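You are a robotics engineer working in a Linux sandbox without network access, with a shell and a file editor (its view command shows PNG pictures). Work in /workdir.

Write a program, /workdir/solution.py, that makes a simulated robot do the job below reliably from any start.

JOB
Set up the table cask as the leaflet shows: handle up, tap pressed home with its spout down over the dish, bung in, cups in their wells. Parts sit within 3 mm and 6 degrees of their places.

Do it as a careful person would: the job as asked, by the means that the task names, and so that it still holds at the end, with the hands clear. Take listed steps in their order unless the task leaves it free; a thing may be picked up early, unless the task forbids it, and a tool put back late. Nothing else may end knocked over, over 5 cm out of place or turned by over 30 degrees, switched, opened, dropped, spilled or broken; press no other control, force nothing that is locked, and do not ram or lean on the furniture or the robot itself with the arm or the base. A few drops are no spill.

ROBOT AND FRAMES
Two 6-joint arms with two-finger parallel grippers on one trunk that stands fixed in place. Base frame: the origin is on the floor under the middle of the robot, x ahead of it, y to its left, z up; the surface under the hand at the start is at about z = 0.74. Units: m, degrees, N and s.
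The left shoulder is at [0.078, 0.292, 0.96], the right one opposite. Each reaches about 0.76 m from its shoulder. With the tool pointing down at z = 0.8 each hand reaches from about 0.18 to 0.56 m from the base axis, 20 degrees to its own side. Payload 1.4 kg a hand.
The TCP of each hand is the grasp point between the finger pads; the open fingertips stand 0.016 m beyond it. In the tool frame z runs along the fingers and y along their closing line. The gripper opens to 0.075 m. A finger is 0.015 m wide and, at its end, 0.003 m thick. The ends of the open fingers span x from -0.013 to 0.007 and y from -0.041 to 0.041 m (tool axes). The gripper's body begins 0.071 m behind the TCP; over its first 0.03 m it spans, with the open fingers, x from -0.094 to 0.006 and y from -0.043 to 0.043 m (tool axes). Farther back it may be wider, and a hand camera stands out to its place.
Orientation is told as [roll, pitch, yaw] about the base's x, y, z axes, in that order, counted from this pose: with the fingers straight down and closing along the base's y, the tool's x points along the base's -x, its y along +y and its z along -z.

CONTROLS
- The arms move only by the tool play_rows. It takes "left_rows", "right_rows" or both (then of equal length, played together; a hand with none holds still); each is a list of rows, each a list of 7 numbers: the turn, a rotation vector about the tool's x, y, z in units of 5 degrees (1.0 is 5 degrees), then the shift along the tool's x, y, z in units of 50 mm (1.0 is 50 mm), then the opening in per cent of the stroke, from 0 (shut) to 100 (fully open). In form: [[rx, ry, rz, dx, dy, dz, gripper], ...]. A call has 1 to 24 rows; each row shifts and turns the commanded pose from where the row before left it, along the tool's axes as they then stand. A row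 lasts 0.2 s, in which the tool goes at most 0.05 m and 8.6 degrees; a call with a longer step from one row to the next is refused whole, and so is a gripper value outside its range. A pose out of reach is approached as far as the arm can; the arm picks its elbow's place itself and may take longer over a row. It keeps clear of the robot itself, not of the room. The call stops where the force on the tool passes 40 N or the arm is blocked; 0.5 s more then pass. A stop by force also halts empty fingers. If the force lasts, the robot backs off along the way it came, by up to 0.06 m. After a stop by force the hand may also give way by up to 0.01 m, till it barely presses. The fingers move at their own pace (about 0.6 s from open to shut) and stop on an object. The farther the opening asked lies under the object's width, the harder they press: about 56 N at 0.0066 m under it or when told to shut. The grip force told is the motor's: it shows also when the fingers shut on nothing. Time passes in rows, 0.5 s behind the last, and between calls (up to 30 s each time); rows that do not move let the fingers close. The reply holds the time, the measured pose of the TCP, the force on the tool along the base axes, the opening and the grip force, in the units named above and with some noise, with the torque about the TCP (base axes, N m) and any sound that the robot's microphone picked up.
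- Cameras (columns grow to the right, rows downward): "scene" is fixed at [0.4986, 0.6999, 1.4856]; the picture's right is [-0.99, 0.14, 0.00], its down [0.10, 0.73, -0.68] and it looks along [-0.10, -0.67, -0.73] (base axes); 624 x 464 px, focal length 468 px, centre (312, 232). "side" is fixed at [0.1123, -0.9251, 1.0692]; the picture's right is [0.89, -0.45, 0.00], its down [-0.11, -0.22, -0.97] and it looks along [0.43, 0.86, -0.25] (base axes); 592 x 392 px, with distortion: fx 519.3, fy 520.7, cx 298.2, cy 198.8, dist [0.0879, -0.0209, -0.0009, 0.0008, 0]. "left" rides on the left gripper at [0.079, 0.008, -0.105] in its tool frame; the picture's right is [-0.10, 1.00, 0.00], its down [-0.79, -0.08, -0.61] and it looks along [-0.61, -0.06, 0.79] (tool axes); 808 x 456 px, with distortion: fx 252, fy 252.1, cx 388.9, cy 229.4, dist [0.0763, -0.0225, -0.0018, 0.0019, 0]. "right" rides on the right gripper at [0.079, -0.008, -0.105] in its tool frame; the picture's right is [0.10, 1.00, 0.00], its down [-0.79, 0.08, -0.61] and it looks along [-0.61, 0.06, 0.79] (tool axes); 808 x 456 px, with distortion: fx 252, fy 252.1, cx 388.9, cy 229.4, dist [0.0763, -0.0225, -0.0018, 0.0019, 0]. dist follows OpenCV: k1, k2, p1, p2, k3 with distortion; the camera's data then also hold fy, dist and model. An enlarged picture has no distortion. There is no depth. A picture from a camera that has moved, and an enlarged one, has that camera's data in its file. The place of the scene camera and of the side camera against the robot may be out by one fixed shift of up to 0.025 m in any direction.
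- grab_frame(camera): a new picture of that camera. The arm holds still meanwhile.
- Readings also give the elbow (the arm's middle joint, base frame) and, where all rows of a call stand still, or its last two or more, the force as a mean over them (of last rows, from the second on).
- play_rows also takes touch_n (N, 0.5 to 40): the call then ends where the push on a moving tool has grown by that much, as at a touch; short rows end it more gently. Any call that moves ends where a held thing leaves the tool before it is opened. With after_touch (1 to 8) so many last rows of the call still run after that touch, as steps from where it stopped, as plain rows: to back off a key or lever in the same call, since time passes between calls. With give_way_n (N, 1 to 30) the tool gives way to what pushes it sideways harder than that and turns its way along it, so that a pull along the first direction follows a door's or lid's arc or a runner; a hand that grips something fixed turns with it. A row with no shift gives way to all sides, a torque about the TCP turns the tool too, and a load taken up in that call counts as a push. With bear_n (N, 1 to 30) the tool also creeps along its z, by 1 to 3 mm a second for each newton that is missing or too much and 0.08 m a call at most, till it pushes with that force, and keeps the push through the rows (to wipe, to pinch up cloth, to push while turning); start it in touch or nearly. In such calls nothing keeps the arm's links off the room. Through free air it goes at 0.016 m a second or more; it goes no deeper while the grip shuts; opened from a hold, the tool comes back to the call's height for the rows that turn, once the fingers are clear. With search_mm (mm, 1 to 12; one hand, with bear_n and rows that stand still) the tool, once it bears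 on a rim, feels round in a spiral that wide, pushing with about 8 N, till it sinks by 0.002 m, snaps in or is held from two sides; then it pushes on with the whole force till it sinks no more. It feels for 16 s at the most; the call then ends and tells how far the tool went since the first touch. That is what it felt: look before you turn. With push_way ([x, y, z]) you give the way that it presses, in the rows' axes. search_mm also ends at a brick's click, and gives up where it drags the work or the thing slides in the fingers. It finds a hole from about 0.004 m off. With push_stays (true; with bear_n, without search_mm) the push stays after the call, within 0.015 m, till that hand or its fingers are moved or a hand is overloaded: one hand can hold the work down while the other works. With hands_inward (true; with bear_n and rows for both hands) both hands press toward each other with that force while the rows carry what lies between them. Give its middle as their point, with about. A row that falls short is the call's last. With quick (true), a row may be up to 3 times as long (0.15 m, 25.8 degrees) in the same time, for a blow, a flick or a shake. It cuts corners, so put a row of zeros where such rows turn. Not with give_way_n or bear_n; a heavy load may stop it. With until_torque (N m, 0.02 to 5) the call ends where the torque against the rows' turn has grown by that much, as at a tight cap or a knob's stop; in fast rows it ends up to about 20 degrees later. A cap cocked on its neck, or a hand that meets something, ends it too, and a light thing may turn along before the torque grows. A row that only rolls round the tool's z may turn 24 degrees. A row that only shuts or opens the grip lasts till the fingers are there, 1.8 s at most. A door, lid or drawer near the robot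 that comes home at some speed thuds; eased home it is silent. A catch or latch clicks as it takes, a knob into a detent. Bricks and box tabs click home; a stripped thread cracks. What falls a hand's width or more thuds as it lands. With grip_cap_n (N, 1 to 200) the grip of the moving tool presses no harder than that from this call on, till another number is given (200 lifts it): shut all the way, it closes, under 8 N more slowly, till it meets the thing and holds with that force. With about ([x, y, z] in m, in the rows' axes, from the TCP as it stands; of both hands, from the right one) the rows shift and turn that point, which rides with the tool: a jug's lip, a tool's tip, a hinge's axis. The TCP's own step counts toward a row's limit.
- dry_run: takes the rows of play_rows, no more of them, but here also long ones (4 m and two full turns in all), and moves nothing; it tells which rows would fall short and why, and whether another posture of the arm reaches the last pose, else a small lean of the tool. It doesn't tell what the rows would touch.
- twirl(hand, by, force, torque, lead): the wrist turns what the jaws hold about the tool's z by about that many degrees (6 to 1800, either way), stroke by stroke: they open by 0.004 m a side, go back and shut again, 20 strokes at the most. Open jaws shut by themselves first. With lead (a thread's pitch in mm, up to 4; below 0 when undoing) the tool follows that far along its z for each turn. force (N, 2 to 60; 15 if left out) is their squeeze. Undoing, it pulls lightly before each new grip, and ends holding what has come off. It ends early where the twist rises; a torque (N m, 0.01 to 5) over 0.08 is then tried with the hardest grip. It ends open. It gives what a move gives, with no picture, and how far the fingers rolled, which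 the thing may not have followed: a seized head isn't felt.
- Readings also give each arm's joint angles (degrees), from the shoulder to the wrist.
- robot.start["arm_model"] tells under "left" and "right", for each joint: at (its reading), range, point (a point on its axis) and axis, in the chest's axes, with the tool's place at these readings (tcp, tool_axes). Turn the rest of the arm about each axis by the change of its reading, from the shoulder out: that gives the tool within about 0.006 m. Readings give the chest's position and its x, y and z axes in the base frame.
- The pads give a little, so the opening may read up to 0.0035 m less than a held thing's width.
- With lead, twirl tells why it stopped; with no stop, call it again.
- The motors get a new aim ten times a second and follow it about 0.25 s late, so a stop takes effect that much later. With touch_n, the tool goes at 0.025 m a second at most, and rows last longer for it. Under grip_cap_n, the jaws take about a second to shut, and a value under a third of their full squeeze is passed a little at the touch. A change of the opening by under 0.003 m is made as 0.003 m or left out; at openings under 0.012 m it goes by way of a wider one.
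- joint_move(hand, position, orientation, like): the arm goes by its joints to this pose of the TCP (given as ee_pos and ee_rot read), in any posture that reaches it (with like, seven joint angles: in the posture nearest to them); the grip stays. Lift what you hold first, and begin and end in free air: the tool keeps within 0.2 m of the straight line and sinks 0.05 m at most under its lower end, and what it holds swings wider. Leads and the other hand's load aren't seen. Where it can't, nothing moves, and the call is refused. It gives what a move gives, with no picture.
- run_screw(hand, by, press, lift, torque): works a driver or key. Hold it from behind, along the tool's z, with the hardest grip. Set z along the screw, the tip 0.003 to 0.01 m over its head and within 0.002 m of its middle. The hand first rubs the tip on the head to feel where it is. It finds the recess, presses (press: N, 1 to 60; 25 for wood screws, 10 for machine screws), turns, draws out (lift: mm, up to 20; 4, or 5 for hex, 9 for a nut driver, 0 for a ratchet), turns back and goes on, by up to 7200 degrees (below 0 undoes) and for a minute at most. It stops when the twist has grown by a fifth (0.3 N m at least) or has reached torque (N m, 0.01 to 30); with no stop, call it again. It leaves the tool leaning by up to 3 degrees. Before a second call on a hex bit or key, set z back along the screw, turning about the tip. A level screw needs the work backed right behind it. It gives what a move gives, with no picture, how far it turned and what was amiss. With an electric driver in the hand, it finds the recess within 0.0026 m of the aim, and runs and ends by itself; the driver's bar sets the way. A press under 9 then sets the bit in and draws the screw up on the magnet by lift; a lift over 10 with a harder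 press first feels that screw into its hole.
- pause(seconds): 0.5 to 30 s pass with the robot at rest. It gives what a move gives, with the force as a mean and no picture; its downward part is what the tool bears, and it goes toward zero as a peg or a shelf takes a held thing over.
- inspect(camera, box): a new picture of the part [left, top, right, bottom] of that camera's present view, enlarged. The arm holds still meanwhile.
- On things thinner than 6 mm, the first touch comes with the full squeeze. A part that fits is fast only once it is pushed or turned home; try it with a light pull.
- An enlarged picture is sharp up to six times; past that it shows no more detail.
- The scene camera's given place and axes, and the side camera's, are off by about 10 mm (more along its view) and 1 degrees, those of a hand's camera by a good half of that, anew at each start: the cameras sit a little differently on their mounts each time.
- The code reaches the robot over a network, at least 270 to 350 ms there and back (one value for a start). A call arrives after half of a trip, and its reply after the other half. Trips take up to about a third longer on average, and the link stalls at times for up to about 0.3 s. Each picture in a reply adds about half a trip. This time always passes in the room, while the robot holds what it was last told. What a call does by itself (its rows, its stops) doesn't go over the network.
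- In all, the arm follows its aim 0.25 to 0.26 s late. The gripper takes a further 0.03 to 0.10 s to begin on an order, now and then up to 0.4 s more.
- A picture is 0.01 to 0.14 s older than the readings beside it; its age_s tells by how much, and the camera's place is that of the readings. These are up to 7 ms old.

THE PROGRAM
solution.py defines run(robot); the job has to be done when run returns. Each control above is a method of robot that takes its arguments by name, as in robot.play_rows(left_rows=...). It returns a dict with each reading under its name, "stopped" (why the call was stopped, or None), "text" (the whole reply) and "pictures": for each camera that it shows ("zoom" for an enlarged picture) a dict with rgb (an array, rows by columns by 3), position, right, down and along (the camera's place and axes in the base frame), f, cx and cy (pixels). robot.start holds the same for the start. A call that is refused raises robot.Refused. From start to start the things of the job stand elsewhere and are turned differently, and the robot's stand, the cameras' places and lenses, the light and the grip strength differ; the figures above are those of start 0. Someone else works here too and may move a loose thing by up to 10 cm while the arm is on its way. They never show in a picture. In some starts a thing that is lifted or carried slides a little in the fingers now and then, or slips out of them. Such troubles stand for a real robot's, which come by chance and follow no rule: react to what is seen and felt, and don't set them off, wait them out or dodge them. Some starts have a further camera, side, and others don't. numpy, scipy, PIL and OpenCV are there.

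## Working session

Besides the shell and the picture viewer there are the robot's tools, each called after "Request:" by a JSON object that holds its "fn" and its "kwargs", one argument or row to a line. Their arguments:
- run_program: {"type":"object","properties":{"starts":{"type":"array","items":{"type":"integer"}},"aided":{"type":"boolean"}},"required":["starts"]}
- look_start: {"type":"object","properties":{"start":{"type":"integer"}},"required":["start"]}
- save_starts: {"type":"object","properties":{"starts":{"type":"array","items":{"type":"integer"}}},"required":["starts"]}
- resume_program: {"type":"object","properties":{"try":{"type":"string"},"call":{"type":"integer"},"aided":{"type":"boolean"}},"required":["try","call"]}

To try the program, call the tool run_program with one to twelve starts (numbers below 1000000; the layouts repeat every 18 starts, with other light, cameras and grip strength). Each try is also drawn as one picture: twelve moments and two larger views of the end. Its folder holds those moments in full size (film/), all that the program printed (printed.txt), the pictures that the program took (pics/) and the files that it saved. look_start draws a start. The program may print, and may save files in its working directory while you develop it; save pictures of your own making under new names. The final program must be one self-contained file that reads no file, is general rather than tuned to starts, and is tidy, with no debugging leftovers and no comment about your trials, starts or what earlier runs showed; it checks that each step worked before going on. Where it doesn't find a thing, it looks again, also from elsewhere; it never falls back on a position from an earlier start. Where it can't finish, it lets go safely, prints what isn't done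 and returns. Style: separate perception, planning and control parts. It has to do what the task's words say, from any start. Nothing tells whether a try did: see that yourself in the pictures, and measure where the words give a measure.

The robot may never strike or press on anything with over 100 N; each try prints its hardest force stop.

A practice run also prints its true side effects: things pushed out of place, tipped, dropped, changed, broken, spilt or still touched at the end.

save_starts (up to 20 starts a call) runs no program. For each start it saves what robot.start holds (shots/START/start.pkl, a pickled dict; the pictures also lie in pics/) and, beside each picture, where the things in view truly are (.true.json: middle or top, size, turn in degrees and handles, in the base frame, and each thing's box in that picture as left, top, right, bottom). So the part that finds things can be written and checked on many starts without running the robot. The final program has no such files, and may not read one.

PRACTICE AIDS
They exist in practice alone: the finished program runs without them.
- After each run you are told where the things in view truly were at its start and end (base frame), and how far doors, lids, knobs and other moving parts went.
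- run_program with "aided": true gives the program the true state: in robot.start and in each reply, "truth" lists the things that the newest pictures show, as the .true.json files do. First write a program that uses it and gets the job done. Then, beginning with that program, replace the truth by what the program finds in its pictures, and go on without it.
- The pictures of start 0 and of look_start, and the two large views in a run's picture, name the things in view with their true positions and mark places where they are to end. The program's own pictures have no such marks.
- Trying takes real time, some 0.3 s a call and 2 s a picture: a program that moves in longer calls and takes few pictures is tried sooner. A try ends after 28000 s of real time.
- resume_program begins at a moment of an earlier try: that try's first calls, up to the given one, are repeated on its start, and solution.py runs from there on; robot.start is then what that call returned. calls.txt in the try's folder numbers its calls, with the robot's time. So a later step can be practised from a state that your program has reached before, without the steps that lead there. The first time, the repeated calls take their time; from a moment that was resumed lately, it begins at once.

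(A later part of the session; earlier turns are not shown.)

```bash
cd /workdir; cat src/62_grasps.py src/63_seats.py src/64_plan.py
```

```text
# ======================================================================================
# Planning: grasps, and the moves that bring a thing to its seat
# ======================================================================================

JAW_ROOM = 8 * MM
BACK_OFF = 50 * MM
LIFT = 36 * MM


class Grasps:
    """Ways to hold a thing: poses of the tool in the thing's frame, widths of the jaws, costs,
    and the torques that they bear well."""

    def __init__(self, tools, widths, costs, holds):
        self.tools, self.widths = np.asarray(tools), np.asarray(widths)
        self.costs, self.holds = (np.broadcast_to(a, self.widths.shape) for a in (costs, holds))
        self.openings = np.minimum(self.widths + 2 * JAW_ROOM, STROKE)

    def __add__(self, other):
        return Grasps(*(np.concatenate([a, b]) for a, b in zip(self.arrays(), other.arrays())))

    def __getitem__(self, index):
        return Grasps(*(a[index] for a in self.arrays()))

    def arrays(self):
        return self.tools, self.widths, self.costs, self.holds


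def pinches(kind, point, across, widths, depth, best, cost, hold=0.2):
    """Grasps that close along across on a point, which lies depth beyond the TCP.

    All lengths are in millimetres. best is the direction that the fingers should rather point in.
    """
    tilts = np.arange(-180, 180, 9) * DEG
    pad = at(min(0, 0.45 * depth - 5), 0, depth)
    flips = spin(Z, np.array([0] if kind.round else [0, np.pi]))
    square = frame(best - across * (across @ best), across, np.array(point) * MM)
    tools = (square @ spin(Y, tilts)[:, None] @ flips @ inverse(pad)).reshape(-1, 4, 4)
    gap = body_gap(kind.solids, np.eye(4))
    found = np.full(len(tools), np.nan)
    for width in np.arange(widths[-1], widths[0] - 0.1, -1) * MM:
        found[hand_gap(gap, tools, width) > -0.6 * MM] = width
    costs = cost + 0.5 * np.repeat(tilts, len(flips)) ** 2
    grasps = Grasps(tools, found, costs, hold)[np.isfinite(found)]
    return grasps[hand_gap(gap, grasps.tools, grasps.openings) > 1.6 * MM]


def about_z(degrees):
    return turn(Z * degrees * DEG) @ X


@functools.cache
def cask_holds():
    """Grasps by which a hand holds the seated cask against the tap."""
    rows = [((0, y, 32), turn(Y * a * DEG) @ X, [24], 11, -Y, (y - 56) / 3) for y in (57, 59) for a in range(0, 180, 15)]
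    rows += [((0, 82, z), about_z(a), [15.6], 4, turn(Z * a * DEG) @ -Y, 5 + abs(a) / 30 + (z - 78) / 10)
             for z in (78, 86) for a in (-45, -30, -15, 0, 15, 30, 45)]
    return functools.reduce(Grasps.__add__, (pinches(CASK, *row) for row in rows))


@functools.cache
def tow_grasps(kind):
    """Grasps by which a hand slides the plinth, or the rack by one of its saddles."""
    if kind is SADDLE:
        rows = [((x, 0, z), turn(X * a * DEG) @ Y, [12, 22], 7, -Z, abs(a) / 3 + x / 50)
                for x, z in ((0, 36), (26, 44)) for a in range(-20, 21, 5)]
        return functools.reduce(Grasps.__add__, (pinches(SADDLE, *row) for row in rows))
    walls = [((np.sign(x) * 123, y), X, 1) for x, y in CUP_WELLS] + [((0, -103.7), Y, 0)]
    tools = [at(*point, PLINTH_TOP - 7.5) @ frame(-Z, side * across) @ spin(Y, tilt * DEG) @ at(-1, 0, -15)
             for point, across, _ in walls for side in (1, -1) for tilt in (-20, -10, 0, 10, 20)]
    return Grasps(tools, np.full(len(tools), 13.5 * MM), np.repeat([wall[2] for wall in walls], 10), 1)


@functools.cache
def grasps_of(kind):
    rows = {
        SADDLE: [((x, 0, z), Y, [12], depth, -Z, cost) for x, z, depth, cost in (
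            (0, 33, 4, 0), (26, 41, 4, 0.3), (41, 58, 4, 0.8), (45, 65, 9, 1.5))]
        + [((0, 0, 17), Z, [54], 10, Y, 3)],
        CASK: [((0, 82, z), about_z(a), [15.6], 4, turn(Z * a * DEG) @ -(Y + Z), abs(a) / 40 + (z - 80) / 40)
               for z in (82, 92, 102) for a in (-30, -15, 0, 15, 30)]
        + [((0, -20, z), about_z(a), [24], 11, -Z, (z - 146) / 3, 0.05)
           for z in (146, 147.5, 149) for a in range(0, 180, 15)],
        TAP: [((0, 0, z), about_z(a), [18], depth, -Z, depth / 8)
              for z in (10, 13) for depth in (7, 9.5) for a in (30, 45, 60, 80, 100, 120, 135, 150)]
        + [((0, 0, 34), about_z(a), [18], depth, -Z, abs(a) / 30) for depth in (6, 9) for a in (-30, -15, 0, 15, 30)]
        + [((x, 19, 28), Z, [4.3], 11, -Y, 0.5) for x in (-8, 0, 8)]
        + [((0, 0, 37), about_z(a), [18], 11, -Z, 3) for a in (80, 100)]
        + [((0, 0, 14.5), Z, [51], 9, -Y, 1.5), ((0, -0.6, 28), Y, [47], 10, -Z, 2)],
        DISH: [((0, 0, 18), X, [48], 10, -Z, 0), ((0, 0, 11), X, [48], 7, -Z, 0.5)],
        CUP: [((0, 0, z), X, [40, 45], depth, -Z, cost) for z, depth, cost in ((40, 3, 0), (42, 8, 0.3), (43, 11, 1.5))],
        BUNG: [((0, 0, z), X, [22], depth, -Z, cost) for z, depth, cost in ((23, 9, 0), (24.5, 11, 1))]
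        + [((0, 0, 5), X, [12.5], 11, Z, 1)],
    }[kind]
    return functools.reduce(Grasps.__add__, (pinches(kind, *row) for row in rows))


def clear_of(grasps, thing, riders):
    """The grasps of a thing that keep off what it bears."""
    for rider in riders:
        gap = body_gap(rider.kind.solids, inverse(thing.T) @ rider.T)
        grasps = grasps[hand_gap(gap, grasps.tools, grasps.openings) > 3 * MM]
    return grasps


def askew(kind, grasps):
    """The grasps again, each turned off its closing line; the thing turns to suit as the jaws shut."""
    leans = at(0, 0, 9) @ pose(turn(np.array([X, -X, Z, -Z]) * 24 * DEG)) @ at(0, 0, -9)
    tools = (grasps.tools[:, None] @ leans).reshape(-1, 4, 4)
    widths, costs, holds = (np.repeat(a, len(leans)) for a in grasps.arrays()[1:])
    turned = Grasps(tools, widths + 5 * MM, costs + 9, holds)
    return turned[hand_gap(body_gap(kind.solids, np.eye(4)), tools, turned.openings) > 1.6 * MM]


def tips_over(kind, T, grasp):
    """Whether this is the upright cask held by its handle, which would swing in the jaws if lifted."""
    return (kind is CASK and T[2, 2] > 0.9) & (grasp[..., 1, 3] > 55 * MM)


def tipping(T):
    """Moves that tip the upright cask over on the table till its handle is nearly on top, then lift it."""
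    middle = apply(T, 70 * MM * Z)
    turns = shift(middle) @ pose(turn(np.outer(np.linspace(0, 72, 9) * DEG, T[:3, 0]))) @ shift(-middle)
    lowest = apply(turns @ T, CASK.points)[..., 2].min(1)
    moves = shift(np.outer(lowest[0] - lowest + 2 * MM, Z)) @ turns
    return np.r_[moves[1:], [shift(Z * LIFT) @ moves[-1]]]


class Stations:
    """For each grasp, the best way for one arm to take or leave a thing at the pose T.

    The thing comes and goes along up. The open hand comes and goes along ways. costs are infinite
    where there is no way. held is the grasp that the arm has already, which may come closer to things.
    """

    def __init__(self, space, kind, T, grasps, up=Z, held=None, lift=LIFT):
        self.space, self.T = space, T
        count = len(grasps.costs)
        tools = ((T @ kind.same)[:, None] @ grasps.tools).reshape(-1, 4, 4)
        openings, widths = (np.tile(a, len(kind.same)) for a in (grasps.openings, grasps.widths))
        self.least = np.tile(np.where(np.arange(count) == held, -0.5 * MM, 1.2 * MM), len(kind.same))
        costs = self.rate(tools, openings, np.zeros(len(tools)))
        levers = norm((apply(T, kind.middle) - tools[:, :3, 3])[:, :2])
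        tipped = np.tile(tips_over(kind, T, grasps.tools), len(kind.same))
        for share in (1, 0.5):
            costs = self.rate(shift(up * lift * share) @ tools, widths, costs)
        if tipped.any():
            moves = tipping(T)[2::2]
            if min(gap(moves @ T, kind.points).min() for gap in space.gaps) < 6 * MM:
                costs[tipped] = np.inf
            for move in moves:
                costs = np.where(tipped, self.rate(move @ tools, widths, np.where(tipped, costs, np.inf)), costs)
            levers[tipped] = 0
        ways = np.zeros((len(tools), 3))
        best = np.full(len(tools), np.inf)
        for rise in (0, 1, 9):
            way = unit(rise * Z - tools[:, :3, 2])
            tried = np.where(costs + 0.1 * rise ** 0.5 < best - 0.2, costs + 0.1 * rise ** 0.5, np.inf)
            for share in (1, 0.5, 0.25):
                tried = self.rate(shift(way * BACK_OFF * share) @ tools, openings, tried,
                                  body_gap(kind.solids, T))
            ways[tried < best], best = way[tried < best], np.minimum(tried, best)
        best += (levers * kind.mass * norm(GRAVITY) / np.tile(grasps.holds, len(kind.same))) ** 2
        pick = best.reshape(-1, count).argmin(0) * count + np.arange(count)
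        self.tools, self.ways, self.costs = tools[pick], ways[pick], best[pick]

    def rate(self, tools, openings, costs, own_gap=None):
        """The costs, raised to those of having the tool at these poses."""
        limb = self.space.limb
        costs = costs.copy()
        k = np.flatnonzero(np.isfinite(costs))
        q = limb.solve(tools[k])
        margins = limb.margin(q)
        costs[k[margins <= 0]] = np.inf
        k, q, margins = k[margins > 0], q[margins > 0], margins[margins > 0]
        if len(k):
            gaps = self.space.clearance(q, openings[k])
            if own_gap:
                gaps = np.minimum(gaps, hand_gap(own_gap, tools[k], openings[k]))
            strain = 10 / (1 + margins / (2 * DEG)) + 0.4 * np.sum(q[:, 3:] ** 2 * [0.3, 1, 0.3], 1)
            cramp = 8 * MM / np.maximum(gaps, 1.2 * MM)
            costs[k] = np.maximum(costs[k], np.where(gaps > self.least[k], strain + cramp, np.inf))
        return costs


class Seat:
    """The place on the thing base where the leaflet wants a thing of some kind.

    The thing's point tip goes in first, and for the length depth. It has to meet its place within
    slack, and takes up to force to go home. The hand may let go of it when it is loose above its place.
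    """

    FITS = {  # tip, depth, slack, loose (millimetres), forces
        SADDLE: (-10, 9, 0.6, 2, (5, 10, 16)),
        DISH: (0, 11, 0.8, 3, (2, 4)),
        CASK: (70, 0, 0.9, 0, (3,)),
        TAP: (-11, 10, 0.5, 0, range(2, 37, 2)),
        BUNG: (0, 10, 0.6, 0, (5, 12, 20)),
        CUP: (0, 11, 0.9, 3, (2, 4)),
    }
    SHIFT, TURN = 2.2 * MM, 4.5 * DEG

    def __init__(self, kind, base, place, needs=()):
        self.kind, self.base, self.place, self.needs = kind, base, place, needs
        *lengths, self.forces = self.FITS[kind]
        tip, self.depth, self.slack, self.loose = np.array(lengths) * MM
        self.tip = tip * Z
        self.tight = kind in (TAP, BUNG)

    @property
    def T(self):
        return self.base.T @ self.place

    @property
    def up(self):
        """The way out of the seat."""
        return self.base.T[:3, 2] if self.kind is CASK else self.T[:3, 2]

    def height(self, thing):
        return (apply(thing.T, self.tip) - apply(self.T, self.tip)) @ self.up

    def errors(self, thing):
        """How far a thing is shifted and turned from this place."""
        T = inverse(self.T) @ thing.T
        turned = angle_between(T[:3, 2], Z) if self.kind.round else norm(pose_twist(T @ self.kind.same)[:, 3:]).min()
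        return norm(apply(T, self.kind.middle) - self.kind.middle), turned

    def holds(self, thing, leeway=1):
        shifted, turned = self.errors(thing)
        return (thing.known and thing.kind is self.kind and not thing.limb
                and shifted < leeway * self.SHIFT and turned < leeway * self.TURN)


def leaflet_steps(world):
    """The seats in the leaflet's order; among seats of a kind, those farthest from the robot first."""
    plinth, cask = world.one(PLINTH), world.one(CASK)

    def on_plinth(kind, places):
        return sorted((Seat(kind, plinth, place) for place in places), key=lambda seat: -seat.T[0, 3])

    saddles, dish = on_plinth(SADDLE, SADDLE_SEATS), Seat(DISH, plinth, DISH_SEAT)
    cradle = Seat(CASK, plinth, CASK_SEAT, saddles)
    return (saddles + [dish, cradle, Seat(TAP, cask, TAP_SEAT, [cradle]), Seat(BUNG, cask, BUNG_SEAT, [cradle])]
            + on_plinth(CUP, CUP_SEATS))


class Stop:
    """A pose on a thing's way, with each arm's Stations for bringing it there and for taking it on.

    In the air, giver holds the thing at the joint angles q.
    """

    def __init__(self, T, bring, take, cost=0.0, giver=None, q=None):
        self.T, self.bring, self.take, self.cost, self.giver, self.q = T, bring, take, cost, giver, q

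    def least(self, grasps):
        return min(((take.costs + grasps.costs).min() for take in self.take.values()), default=np.inf)


class OneGrasp:
    """Stands for Stations where only the grasp k is of use."""

    def __init__(self, T, grasps, k):
        self.tools, self.ways = T @ grasps.tools, np.zeros((len(grasps.costs), 3))
        self.costs = np.where(np.arange(len(grasps.costs)) == k, 0, np.inf)


class Move:
    """One carry: an arm takes a thing with the grasp k at one stop and leaves it at the next.

    via are the stops between the first and the last one of the whole chain.
    """

    def __init__(self, limb, grasps, k, chain, cost):
        self.limb, self.cost, self.via, self.in_air = limb, cost, chain[1:-1], bool(chain[1].giver)
        self.width, self.opening = grasps.widths[k], grasps.openings[k]
        take, bring = chain[0].take[limb], chain[1].bring[limb]
        self.start = chain[0].T
        self.grasp, self.take_way = inverse(self.start) @ take.tools[k], take.ways[k]
        self.goal, self.leave_way = bring.tools[k] @ inverse(self.grasp), bring.ways[k]


class Planner:
    TABLE_COST = 4
    HANDOVER_COST = 8

    def __init__(self, world):
        self.world = world
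        self.rng = np.random.default_rng(0)

    def park(self, limb):
        """Joint angles that keep an arm out of the other's way."""
        return np.array([-limb.sign * 75, -15, 100, 80, 0, 0]) * DEG

    def space(self, limb, without=()):
        """An arm's space while the other one is parked."""
        return Space(self.world, limb, without, self.park(self.world.other(limb)))

    def viewpoint(self, limb, point):
        """Joint angles at which the hand points at a spot of the table from well above all things."""
        places = self.rng.uniform((0.24, point[1] - 0.2, 1.0), (0.5, point[1] + 0.2, 1.12), (400, 3))
        tools = frame(point - places, np.cross(Z, places - limb.root[:3, 3]), places)
        q = limb.solve(tools)
        fine = limb.margin(q) > 5 * DEG
        if not fine.any():
            return None
        free = Space(self.world, limb).clearance(q[fine], STROKE) >= FAR
        return q[fine][free][np.argmin(tools[fine][free, 2, 2])] if free.any() else None

    def stop(self, thing, T, grasps, up=Z, cost=0.0):
        stations = {limb: Stations(self.space(limb, [thing]), thing.kind, T, grasps, up,
                                   len(grasps.costs) - 1 if limb is thing.limb else None)
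                    for limb in self.world.limbs}
        return Stop(T, stations, stations, cost)

    def hold(self, limb, tap):
        """The Move by which an arm takes hold of the seated cask, well away from the tap's place."""
        cask = self.world.one(CASK)
        grasps = clear_of(cask_holds(), cask, self.world.riders(cask))
        stations = Stations(self.space(limb, [cask, tap]), CASK, cask.T, grasps, lift=0)
        k = np.flatnonzero(np.isfinite(stations.costs))
        if not len(k):
            return None
        balls = ball_centres(limb.frames(limb.solve(stations.tools[k])))
        room = (norm(balls - apply(cask.T @ TAP_SEAT, [0, 0.03, 0.12])) - BALL_RADII).min(1)
        costs = stations.costs[k] + grasps.costs[k] + 60 * np.maximum(0.16 - room, 0)
        return Move(limb, grasps, k[costs.argmin()], [Stop(cask.T, {limb: stations}, {limb: stations})] * 2,
                    costs.min())

    def seat_stop(self, thing, seat, grasps):
        """The stop at a seat. One arm has the tap by its barrel while the other holds the cask."""
        if seat.kind is not TAP:
            return self.stop(thing, shift(seat.up * seat.loose) @ seat.T, grasps, seat.up)
        stations = {}
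        for limb in self.world.limbs:
            hold = self.hold(self.world.other(limb), thing)
            if hold:
                space = Space(self.world, limb, [thing], hold.limb.solve(hold.goal @ hold.grasp), [hold.width])
                stations[limb] = Stations(space, TAP, seat.T, grasps, seat.up,
                                          len(grasps.costs) - 1 if limb is thing.limb else None)
                askew = 1 - grasps.tools[:, 2, 2] ** 2
                stations[limb].costs += np.where(grasps.widths > 14 * MM, hold.cost + 6 * askew, np.inf)
        return Stop(seat.T, stations, stations)

    def handover(self, thing, grasps, k, giver, q):
        """The stop where the giver, at the joint angles q, holds a thing out with the grasp k."""
        tool = giver.frames(q)[6]
        T = tool @ inverse(grasps.tools[k])
        taker = self.world.other(giver)
        space = Space(self.world, taker, [thing], q, [grasps.widths[k], grasps.openings[k]])
        return Stop(T, {giver: OneGrasp(T, grasps, k)},
                    {taker: Stations(space, thing.kind, T, grasps, tool[:3, 2])}, self.HANDOVER_COST, giver, q)

    def table_stops(self, thing, goal, grasps, haste=1):
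        """Stops on free parts of the table: first the roomy ones and, with haste, those on the way."""
        kind = thing.kind
        spots = np.c_[self.rng.uniform((0.28, -0.5), (0.62, 0.5), (600, 2)), np.full(600, TABLE_Z + 0.02)]
        room = np.full(len(spots), 0.12)
        for other in self.world.known():
            if not other.goes_with(thing):
                local = apply(inverse(other.T), spots)
                room = np.min([room] + [solid.distance(local) for solid in other.kind.solids], 0)
        detour = norm(spots - thing.middle) + norm(spots - goal[:3, 3])
        order = np.argsort((0.3 + 0.7 * haste) * detour - 5 * room + self.rng.uniform(0, 0.3, len(spots)))
        for spot in spots[order[room[order] > 0.8 * kind.radius + 15 * MM]]:
            rest = min(kind.stands, key=lambda rest: angle_between(rest[2, :3], thing.T[2, :3]))
            T = (shift(*spot[:2], TABLE_Z) @ spin(Z, self.rng.uniform(0, 2 * np.pi))
                 @ shift(-apply(rest, kind.middle) * [1, 1, 0]) @ rest)
            yield self.stop(thing, T, grasps, cost=self.TABLE_COST)

    def air_stops(self, thing, grasps, stops):
        """Handovers from grasps that can be had at one of the stops to grasps that suit the goal."""
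        givers = [(limb, take.costs + grasps.costs) for stop in stops if stop is not stops[1]
                  for limb, take in stop.take.items() if np.isfinite(take.costs).any()]
        while givers and thing.kind is not CASK:
            giver, costs = givers[int(len(givers) * self.rng.uniform() ** 3)]
            taker = self.world.other(giver)
            wanted = stops[1].bring[taker].costs if taker in stops[1].bring else np.zeros(len(costs))
            k, j = (np.argmin(c + self.rng.uniform(0, 5, len(c)))
                    for c in (costs, np.where(np.isfinite(wanted), wanted, 99) + grasps.costs))
            tools = pose(Rotation.random(300, self.rng).as_matrix(),
                         self.rng.uniform((0.3, -0.08, 0.92), (0.5, 0.08, 1.1), (300, 3)))
            q = giver.solve(tools)
            met = tools @ inverse(grasps.tools[k]) @ grasps.tools[j]
            ease = np.minimum(giver.margin(q), taker.margin(taker.solve(met)))
            q = q[np.argmax(ease)]
            if ease.max() > 8 * DEG and self.space(giver, [thing]).clearance(q[None], STROKE)[0] >= FAR:
                yield self.handover(thing, grasps, k, giver, q)
            else:
                yield Stop(None, {}, {})

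    def first_stop(self, thing):
        """The thing's grasps, the one that holds it now being the last, and the stop where it is."""
        grasps = clear_of(grasps_of(thing.kind), thing, self.world.riders(thing))
        holder = thing.limb
        if not holder:
            first = self.stop(thing, thing.T, grasps)
            if thing.kind.radius < SMALL and first.least(grasps) > 13:
                turned = askew(thing.kind, grasps)
                costs = np.min([take.costs for take in self.stop(thing, thing.T, turned).take.values()], 0)
                grasps = grasps + turned[np.argsort(costs)[:40]]
                first = self.stop(thing, thing.T, grasps)
            return grasps, first
        grasps = grasps + Grasps([inverse(thing.place.value)], [holder.opening + 2 * MM], 0, 0.2)
        first = self.handover(thing, grasps, len(grasps.costs) - 1, holder, holder.q)
        first.take[holder] = first.bring[holder]
        return grasps, first

    def next_move(self, thing, seat, before=None):
        """The first carry of the cheapest chain that brings a thing to a seat, or None.

        The stops of the Move before are tried first.
        """
        grasps, first = self.first_stop(thing)
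        stops = [first, self.seat_stop(thing, seat, grasps)]
        floor = stops[0].least(grasps) + stops[1].least(grasps)
        if not np.isfinite(floor):
            return None
        for stop in before.via if before else ():
            if not stop.giver:
                stops.append(self.stop(thing, stop.T, grasps, cost=stop.cost))
            elif stop.giver is thing.limb:
                stops.append(self.handover(thing, grasps, len(grasps.costs) - 1, stop.giver, stop.q))

        def carries(a, b):
            return {limb: a.take[limb].costs + b.bring[limb].costs + grasps.costs + b.cost + 0.1
                    for limb in a.take if limb in b.bring}

        on_table = self.table_stops(thing, seat.T, grasps)
        known = {}
        for batch in range(12):
            for a, b in itertools.product(stops, stops):
                if (a, b) not in known:
                    known[a, b] = min((c.min() for c in carries(a, b).values()), default=np.inf)
            lengths = np.array([[known[a, b] for b in stops] for a in stops])
            total, after = dijkstra(lengths.T, indices=1, return_predecessors=True)
            if total[0] < max(floor + 8 + 5 * batch, before.cost if before else 0):
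                break
            stops += itertools.islice(on_table, 12)
            stops += itertools.islice(self.air_stops(thing, grasps, stops), 20 * (batch > 0))
        if after[0] < 0:
            return None
        chain = [0]
        while chain[-1] != 1:
            chain.append(after[chain[-1]])
        limb, costs = min(carries(first, stops[chain[1]]).items(), key=lambda item: item[1].min())
        return Move(limb, grasps, costs.argmin(), [stops[k] for k in chain], total[0])

    def move_aside(self, thing):
        """The Move that leaves a thing on a free and handy part of the table, or None."""
        grasps, first = self.first_stop(thing)
        moves = []
        for count, stop in enumerate(itertools.islice(self.table_stops(thing, thing.T, grasps, 0), 200)):
            for limb in [thing.limb] if thing.limb else self.world.limbs:
                costs = first.take[limb].costs + stop.bring[limb].costs + grasps.costs + 2 * stop.least(grasps)
                if np.isfinite(costs.min()):
                    moves.append(Move(limb, grasps, costs.argmin(), [first, stop], costs.min()))
            if len(moves) > 12 or moves and count > 40:
                break
        return min(moves, key=lambda move: move.cost, default=None)

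    def pick_cost(self, thing):
        grasps, first = self.first_stop(thing)
        return first.least(grasps)

    def shut_in(self, seats):
        """The small things that are far easier to take now than when the cask lies in its saddles."""
        small = [thing for thing in self.world.known() if thing.kind.radius < SMALL and not thing.base]
        with self.world.imagined():
            for thing, seat in zip([*self.world.all(SADDLE), self.world.one(CASK)],
                                   [seat for seat in seats if seat.kind in (SADDLE, CASK)]):
                thing.mount(seat.base, seat.place, 1, 1)
            later = {thing: self.pick_cost(thing) for thing in small}
        return [thing for thing in small if later[thing] > 9 and later[thing] > self.pick_cost(thing) + 3]
```

```bash
cd /workdir; cat src/40_world.py src/45_eyes.py
```

```text
# ======================================================================================
# Perception: one Kalman filter for where the cameras, the hands and the things truly are
# ======================================================================================

class Guess:
    """An uncertain pose. slope tells its small motion for each number of the filter."""

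    __array_ufunc__ = None

    def __init__(self, T, slope):
        self.T, self.slope = T, slope

    def __matmul__(self, other):
        if isinstance(other, Guess):
            return Guess(self.T @ other.T, adjoint(inverse(other.T)) @ self.slope + other.slope)
        return Guess(self.T @ other, adjoint(inverse(other)) @ self.slope)

    def inverse(self):
        return Guess(inverse(self.T), -adjoint(self.T) @ self.slope)


class Block:
    """Six numbers of the filter, which correct a pose or six joint angles."""

    def __init__(self, value, first):
        self.value = value
        self.span = slice(first, first + 6)
        self.slope = np.eye(6, Filter.SIZE, first)

    def guess(self):
        return Guess(self.value, self.slope)

    def correct(self, step):
        self.value = self.value @ twist_pose(step) if self.value.ndim == 2 else self.value + step


class Filter:
    SIZE = 6 * 28
    FIT_FLOOR = spread(0.12, 0.06)

    def __init__(self):
        self.cov = np.zeros((self.SIZE, self.SIZE))
        self.blocks = []

    def add(self, value, cov):
        self.blocks.append(Block(value, 6 * len(self.blocks)))
        self.reset(self.blocks[-1], value, cov)
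        return self.blocks[-1]

    def reset(self, block, value, cov):
        block.value = value
        self.cov[block.span] = self.cov[:, block.span] = 0
        self.cov[block.span, block.span] = cov

    def assign(self, block, guess):
        rows = guess.slope @ self.cov
        block.value = guess.T
        self.cov[block.span], self.cov[:, block.span] = rows, rows.T
        self.cov[block.span, block.span] = rows @ guess.slope.T

    def loosen(self, block, cov):
        self.cov[block.span, block.span] += cov

    def fade(self, block, kept, deviation):
        """Keeps a share of each of a block's numbers and lets the rest be drawn anew."""
        block.value = block.value * kept
        self.cov[block.span] *= kept[:, None]
        self.cov[:, block.span] *= kept
        self.loosen(block, np.diag((1 - kept ** 2) * deviation ** 2))

    def save(self):
        return self.cov.copy(), [block.value for block in self.blocks]

    def restore(self, state):
        self.cov = state[0].copy()
        for block, value in zip(self.blocks, state[1]):
            block.value = value

    def cov_of(self, guess):
        return guess.slope @ self.cov @ guess.slope.T

    def learn(self, guess, T, weight, pull=np.zeros(6)):
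        """Takes in that the guessed pose was found at T, with weight and pull as in Fit."""
        damp = np.linalg.inv(np.eye(6) + weight @ self.FIT_FLOOR)
        pull = damp @ (weight @ pose_twist(inverse(guess.T) @ T) + pull)
        weight = damp @ weight
        shared = self.cov @ guess.slope.T
        gain = shared @ np.linalg.inv(np.eye(6) + weight @ guess.slope @ shared)
        step = gain @ pull
        self.cov -= gain @ weight @ shared.T
        self.cov = (self.cov + self.cov.T) / 2
        for block in self.blocks:
            block.correct(step[block.span])


LEANS = pose(turn(np.concatenate([[np.zeros(3)]] + [BEVELS * a * DEG for a in (0.5, 1, 2, 3, 4.5, 6)])))


class Limb:
    """What is known about one arm: its readings, and how its true pose differs from them.

    aim are the joint angles that the motors were last told. Under a motor's torque its link stands
    off the reading, by some backlash (play) and in proportion to the torque (give).
    """

    PLAY_TORQUE = np.array([0.17, 0.17, 0.17, 0.06, 0.04, 0.04])
    WANDER = np.array([0.08, 0.06, 0.06, 0.14, 0.14, 0.1]) * DEG

    def __init__(self, name, filter_, start):
        def angles(values, deviations):
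            return filter_.add(np.array(values) * DEG, np.diag(np.array(deviations) * DEG) ** 2)

        self.name, self.filter = name, filter_
        self.sign = 1 if name == 'right' else -1
        points = start['arm_model'][name]['point']
        self.root = shift(np.round(np.add(start['chest position'], [*points[0][:2], points[1][2]]), 3))
        self.base = filter_.add(self.root @ at(3, 0, 0) @ spin(Y, -0.9 * DEG),
                                spread((9, 6, 3), (0.25, 0.25, 0.3)))
        self.zero = angles([0, 0.35, 0.25, 0, 0, 0], [0.5, 0.4, 0.4, 2.2, 2, 2.4])
        self.play = angles([0.25, 0, 0, 0.1, 0.13, 0.06], [0.1, 0.03, 0.03, 0.05, 0.06, 0.05])
        self.give = angles([0.02, 0.045, 0.01, 0.25, 0.24, 0.2], [0.02, 0.02, 0.02, 0.12, 0.12, 0.12])
        self.wander = angles(np.zeros(6), self.WANDER / DEG)
        self.held = None
        self.aim = self.reading = self.read(start)
        self.torques = own_weight(link_frames(self.reading))
        self.opening = start[name + '_grip_width']

    def read_tool(self, reply):
        R = Rotation.from_euler('xyz', reply[self.name + '_ee_rot'], degrees=True).as_matrix()
        return pose(R * [-1, 1, -1], reply[self.name + '_ee_pos'])

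    def read(self, reply):
        """Joint angles as read, made finer with the reading of the tool's place."""
        a = reply[self.name + '_joint angles']
        q = np.array([self.sign * a[0], a[1], a[3], a[4], self.sign * (a[5] - 90), self.sign * a[6]]) * DEG
        frames = self.root @ link_frames(q)
        J = jacobian(frames, frames[6, :3, 3])[:3]
        miss = np.subtract(reply[self.name + '_ee_pos'], frames[6, :3, 3])
        return q + J.T @ np.linalg.solve(J @ J.T + 0.05 ** 2 * np.eye(3), miss)

    def note(self, reply):
        reading = self.read(reply)
        torques = own_weight(link_frames(reading)) - STIFFNESS * (self.aim - reading)
        change = (norm(reading - self.reading) / (40 * DEG)
                  + (self.sag(torques) - self.sag(self.torques)) ** 2 / (0.5 * DEG) ** 2)
        self.filter.fade(self.wander, np.exp(-change), self.WANDER)
        self.reading, self.torques = reading, torques
        self.opening = reply[self.name + '_grip_width']

    def sag(self, torques):
        return self.give.value * torques + self.play.value * np.tanh(torques / self.PLAY_TORQUE)

    def error(self, torques):
        """True joint angles less their readings, while the motors bear these torques."""
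        return self.zero.value + self.wander.value + self.sag(torques)

    @property
    def q(self):
        return self.reading + self.error(self.torques)

    def frames(self, q=None):
        return self.base.value @ link_frames(self.q if q is None else q)

    @property
    def T(self):
        return self.frames()[6]

    def guess(self):
        frames = link_frames(self.q)
        J = adjoint(pose(frames[6, :3, :3].T)) @ jacobian(frames, frames[6, :3, 3])
        slope = (self.zero.slope + self.wander.slope + self.torques[:, None] * self.give.slope
                 + np.tanh(self.torques / self.PLAY_TORQUE)[:, None] * self.play.slope)
        return self.base.guess() @ Guess(frames[6], J @ slope)

    def solve(self, tool):
        """True joint angles for true tool poses."""
        return joint_angles(inverse(self.base.value) @ tool)

    def margin(self, q):
        """How far the joints are from their limits; below zero where q can't be reached.

        The last degrees of the elbow count less, since they add so little reach. The wrist has to
        keep off the first joint's axis.
        """
        q = q - self.zero.value
        bend = q[..., 2] - JOINT_LOW[2]
        reserve = 0.28 * bend * (abs(bend) + 10 * DEG)
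        pitches = np.cumsum(q[..., 1:4], -1)
        out = np.sin(pitches) @ JOINT_STEPS[2:5, 2] + np.cos(pitches) @ JOINT_STEPS[2:5, 0]
        limits = np.minimum(q - JOINT_LOW, JOINT_HIGH - q).min(-1)
        return np.nan_to_num(np.min([limits, reserve, 5 * (out - 50 * MM)], 0), nan=-1)

    def reach(self, tools, point=np.zeros(3)):
        """Joint angles for tool poses, which lean a little about a point where they have to."""
        q = self.solve(tools[..., None, :, :] @ shift(point) @ LEANS @ shift(-point))
        first = np.argmax(self.margin(q) > 0, -1)
        return np.take_along_axis(q, first[..., None, None], -2)[..., 0, :]


class Thing:
    """A thing whose place is given from its base: the room (None), a hand, or a thing that bears it."""

    def __init__(self, kind, filter_):
        self.kind, self.filter = kind, filter_
        self.place = filter_.add(np.eye(4), np.zeros((6, 6)))
        self.known = False
        self.base = None

    def guess(self):
        return self.place.guess() if self.base is None else self.base.guess() @ self.place.guess()

    @property
    def T(self):
        return self.place.value if self.base is None else self.base.T @ self.place.value

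    @property
    def middle(self):
        return apply(self.T, self.kind.middle)

    @property
    def limb(self):
        return self.base if isinstance(self.base, Limb) else None

    def goes_with(self, other):
        return other in (self, self.base) or isinstance(self.base, Thing) and self.base.goes_with(other)

    def own_cov(self, T, shifts, turns):
        """Covariance of a motion about the middle along the axes that T is given in."""
        A = adjoint(inverse(T) @ shift(apply(T, self.kind.middle)))
        cov = A @ spread(shifts, turns) @ A.T
        if self.kind.round:
            cov[5] = cov[:, 5] = 0
        return cov

    def put(self, T, shifts, turns):
        """Starts afresh from the pose T; the deviations are in millimetres and degrees."""
        self.set_on(None)
        self.known = True
        self.filter.reset(self.place, T, self.own_cov(T, shifts, turns))

    def mount(self, base, place, shifts, turns):
        """Starts afresh from a place on the thing base."""
        self.set_on(base)
        self.known = base.known
        self.filter.reset(self.place, place, self.own_cov(place, shifts, turns))

    def loosen(self, shift_, turn_):
        """Allows for a move of about so many millimetres and degrees.

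        On the table it is a level one, and a large one in a hand keeps between the jaws.
        """
        shifts, turns = ((1, 1, 0.05), (0.05, 0.05, 1)) if self.base is None else (1, 1)
        if self.limb and shift_ > 4:
            shifts, turns = (1, 0.2, 1), (0.4, 1.5, 0.4)
        self.filter.loosen(self.place, self.own_cov(self.place.value, np.multiply(shift_, shifts),
                                                    np.multiply(turn_, turns)))

    def set_on(self, base):
        guess = self.guess()
        self.filter.assign(self.place, guess if base is None else base.guess().inverse() @ guess)
        if self.limb:
            self.limb.held = None
        self.base = base
        if self.limb:
            self.limb.held = self


class Camera:
    def __init__(self, name, data, filter_, limb=None, limb_told=np.eye(4)):
        self.name, self.limb = name, limb
        self.size = np.array(data['rgb'].shape[1::-1])
        self.f, self.centre = data['f'], np.array([data['cx'], data['cy']])
        self.bend = data.get('dist', (0, 0))[:2]
        told = inverse(limb_told) @ Picture(data).told
        self.mount = filter_.add(told, spread(5, 0.5) if limb else spread((16, 16, 20), 0.8))

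    def guess(self):
        return self.mount.guess() if self.limb is None else self.limb.guess() @ self.mount.guess()

    @property
    def T(self):
        return self.mount.value if self.limb is None else self.limb.T @ self.mount.value

    def pixels(self, points):
        """Where points in the camera's frame are in its whole picture."""
        xy = points[..., :2] / np.maximum(points[..., 2:], 0.01)
        r2 = np.minimum(np.sum(xy ** 2, -1, keepdims=True), 3)
        return xy * (1 + self.bend[0] * r2 + self.bend[1] * r2 ** 2) * self.f + self.centre

    def holds(self, points):
        pixels = self.pixels(points)
        return np.all((pixels > 0) & (pixels < self.size), -1) & (points[..., 2] > 0.03)

    def box_around(self, points):
        """The least sharp box of the picture's own shape around points in the camera's frame."""
        pixels = np.clip(self.pixels(points), 0, self.size)
        low, high = pixels.min(0), pixels.max(0)
        size = np.floor(self.size * np.clip(((high - low) / self.size).max(), 1 / 6, 1))
        corner = np.floor(np.clip((low + high - size) / 2, 0, self.size - size))
        return [int(v) for v in (*corner, *(corner + size))]


class World:
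    KIT = [PLINTH, LEAFLET, CASK, RACK, BLOCK, SADDLE, SADDLE, CUP, CUP, CUP, CUP, DISH, TAP, BUNG]

    def __init__(self, start):
        self.filter = Filter()
        self.limbs = [Limb(name, self.filter, start) for name in ('left', 'right')]
        self.hand_cameras = {limb: Camera(limb.name, start['pictures'][limb.name], self.filter, limb,
                                          limb.read_tool(start)) for limb in self.limbs}
        self.fixed_cameras = [Camera(name, start['pictures'][name], self.filter)
                              for name in ('scene', 'side') if name in start['pictures']]
        self.cameras = self.fixed_cameras + list(self.hand_cameras.values())
        self.things = [Thing(kind, self.filter) for kind in self.KIT]
        for saddle, place in zip(self.all(SADDLE), RACK_SEATS):
            saddle.mount(self.one(RACK), place, 0.3, 1)

    def all(self, kind):
        return [thing for thing in self.things if thing.kind is kind]

    def one(self, kind):
        return self.all(kind)[0]

    def known(self):
        return [thing for thing in self.things if thing.known]

    def riders(self, thing):
        """All that a thing or a hand bears."""
        return [other for other in self.things if other is not thing and other.goes_with(thing)]

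    @contextlib.contextmanager
    def imagined(self):
        """Within this, things can be put elsewhere in thought."""
        state, bases = self.filter.save(), [(thing.base, thing.known) for thing in self.things]
        held = [limb.held for limb in self.limbs]
        try:
            yield
        finally:
            self.filter.restore(state)
            for thing, (base, known) in zip(self.things, bases):
                thing.base, thing.known = base, known
            for limb, thing in zip(self.limbs, held):
                limb.held = thing

    def other(self, limb):
        return self.limbs[self.limbs[0] is limb]

    def screens(self, camera, view=None):
        """A function that gives all that stands before the camera, some things left out.

        With view, a hand camera's pose, its own arm is left out too.
        """
        C = inverse(camera.T if view is None else view)
        triangles = {thing: apply(C @ thing.T, thing.kind.mesh.triangles) for thing in self.known()}
        triangles[TRUNK] = apply(C, TRUNK.mesh.triangles)
        balls = []
        for limb in self.limbs:
            own = limb is camera.limb
            frames = C @ limb.frames()
            hand = finger_mesh(limb.opening + 2 * MM * (limb.held is not None)) + CARRIAGE
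            triangles[limb] = apply(inverse(camera.mount.value) if own else frames[6], hand.triangles)
            if not own or view is None:
                balls.append(np.c_[ball_centres(frames), BALL_RADII][BALL_LINKS < (3 if own else 7)])

        def screen(*without):
            return Screen(np.concatenate([t for key, t in triangles.items() if key not in without]),
                          np.concatenate(balls))
        return screen


# ======================================================================================
# Perception: measuring things that are about where they are thought to be
# ======================================================================================

GOOD_MATCH, SURE_MATCH = 0.6, 0.82
UPSETS = [(0.03, 0.03), (2, 2), (8, 12)]
GREAT_UPSETS = [(8, 12), (14, 12), (8, 25), (15, 30), (15, 30)]
LANDMARKS = (PLINTH, CASK, SADDLE)
ANCHORS = (PLINTH, LEAFLET, CASK, RACK, BLOCK)
CUBE = np.array(list(itertools.product((-1, 1), repeat=3)))


class Eyes:
    def __init__(self, robot, world):
        self.robot, self.world, self.filter = robot, world, world.filter
        self.rng = np.random.default_rng(0)

    def zoom(self, camera, points=None):
        """A picture of these points of the room, or of all that the camera sees."""
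        box_ = [0, 0, *map(int, camera.size)]
        if points is not None:
            box_ = camera.box_around(apply(inverse(camera.T), points))
        return Picture(self.robot.inspect(camera=camera.name, box=box_)['pictures']['zoom'])

    def find_mount(self, limb):
        """Learns how the hand's camera sits from the edges of its own empty fingers."""
        camera = self.world.hand_cameras[limb]
        fingers = finger_mesh(limb.opening, FINGER[3:])
        reach = apply(limb.T, fingers.ends.reshape(-1, 3))
        picture = self.zoom(camera, np.concatenate([reach + corner * 12 * MM for corner in CUBE]))
        guess = camera.mount.guess().inverse()
        fit = fit_mesh(fingers, picture, guess.T, self.filter.cov_of(guess), None, self.rng)
        if fit and fit.match > GOOD_MATCH:
            self.filter.learn(guess, fit.T, fit.weight / 4, fit.pull / 4)
            return True
        return False

    def anchors(self):
        return [thing for thing in self.world.known() if thing.kind in ANCHORS and not thing.limb]

    def oriented(self, camera):
        """Whether it is well known where the things are as seen from this camera."""
        anchors = self.anchors()
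        if not anchors:
            return True
        guess = camera.guess().inverse() @ anchors[0].guess()
        R = guess.T[:3, :3]
        return np.trace((R @ self.filter.cov_of(guess)[:3, :3] @ R.T)[:2, :2]) < (7 * MM) ** 2

    def orient(self, camera, picture):
        """Finds a camera's place from all the large things at once. Tells whether it could."""
        anchors = self.anchors()
        if anchors and not self.oriented(camera):
            first = anchors[0]
            meshes = [thing.kind.mesh.moved(inverse(first.T) @ thing.T) for thing in anchors]
            guess = camera.guess().inverse() @ first.guess()
            fits = [fit_mesh(sum(meshes[1:], meshes[0]), picture, guess.T, self.filter.cov_of(guess) * widen,
                             self.world.screens(camera)(*anchors), self.rng) for widen in (1, 1, 2.5)]
            fit = max(filter(None, fits), key=lambda fit: fit.merit, default=None)
            if fit is None or fit.match < GOOD_MATCH or fit.outline.length < 500:
                return False
            self.filter.learn(guess, fit.T, np.linalg.inv(spread(3, 0.6)))
        for thing in anchors:
            if thing.kind in LANDMARKS:
                self.track(thing, [(camera, picture)], UPSETS[:1])
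        return self.oriented(camera)

    def outline(self, thing, camera, picture, screen):
        """The thing's outline in a picture, or None where too little of it is in sight."""
        T = inverse(camera.T) @ thing.T
        points = apply(T, thing.kind.points)
        if not np.any(picture.holds(picture.project(points)) & (points[:, 2] > 0)):
            return None
        outline = Outline(thing.kind.mesh, T, picture, screen)
        enough = outline.length > 90 and outline.share > (0.3 if thing.kind.radius < 0.04 else 0.08)
        return outline if enough else None

    def measure(self, thing, shots):
        """Learns from a thing in some pictures. Gives how well it then matches them, or None."""
        for camera, picture in shots:
            screen = self.world.screens(camera)(thing)
            if self.outline(thing, camera, picture, screen):
                guess = camera.guess().inverse() @ thing.guess()
                fit = fit_mesh(thing.kind.mesh, picture, guess.T, self.filter.cov_of(guess), screen, self.rng)
                if fit and fit.match > GOOD_MATCH:
                    self.filter.learn(guess, fit.T, fit.weight, fit.pull)
        found = np.array(list(self.matches(thing, shots).values()))
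        return float(np.average(found[:, 0], weights=np.minimum(found[:, 1], 600))) if len(found) else None

    def matches(self, thing, shots):
        """For each camera that shows a thing, the share of its outline that is on edges, and its length."""
        found = {}
        for camera, picture in shots:
            outline = self.outline(thing, camera, picture, self.world.screens(camera)(thing))
            if outline:
                found[camera] = edge_match(picture, outline), outline.length
        return found

    def track(self, thing, shots, upsets):
        """Measures a thing that may have been upset by one of these (millimetres, degrees)."""
        before = kept = self.filter.save()
        best = 0
        for upset in upsets:
            self.filter.restore(before)
            thing.loosen(*upset)
            match = self.measure(thing, shots)
            if match is None:
                break
            if match > max(best + 0.04, GOOD_MATCH):
                best, kept = match, self.filter.save()
            if best > SURE_MATCH:
                break
        self.filter.restore(kept)
        return best if best or match is not None else None

    def in_sight(self, camera, thing, view=None):
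        """The share of a thing that a camera sees, or would see from the pose view."""
        points = apply(inverse(camera.T if view is None else view) @ thing.T, thing.kind.points)
        return np.mean(camera.holds(points) & ~self.world.screens(camera, view)(thing).hides(points))

    def shots(self, thing, spot=None, cameras=None, rim=14 * MM):
        """A close picture of a thing, and of the point spot, from each camera that sees the thing."""
        shots = []
        for camera in self.world.cameras if cameras is None else cameras:
            if self.oriented(camera) and self.in_sight(camera, thing) > 0.15:
                guess = camera.guess().inverse() @ thing.guess()
                room = rim + 2.5 * np.sqrt(np.trace(self.filter.cov_of(guess)[:3, :3]))
                points = apply(thing.T, thing.kind.points)
                if spot is not None:
                    points = np.r_[points, spot + CUBE * 12 * MM]
                shots.append((camera, self.zoom(camera, np.concatenate([points + c * room for c in unit(CUBE)]))))
        return shots

    def look(self, thing, **options):
        """Measures a thing and the large ones about it. Gives those that don't match their places."""
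        shots = self.shots(thing, **options)
        others = [other for other in self.world.known() if other.kind in LANDMARKS and not other.goes_with(thing)]
        strayed = [other for other in others if self.track(other, shots, UPSETS[:2]) == 0]
        return [thing] * (self.track(thing, shots, UPSETS) == 0) + strayed

    def doubt(self, thing, base=None, point=(0, 0, 0)):
        """Covariance of a point of a thing, in the room's axes, as against the thing base."""
        guess = thing.guess() @ shift(point)
        R = guess.T[:3, :3]
        if base is not None:
            guess = base.guess().inverse() @ guess
        return R @ self.filter.cov_of(guess)[:3, :3] @ R.T
```

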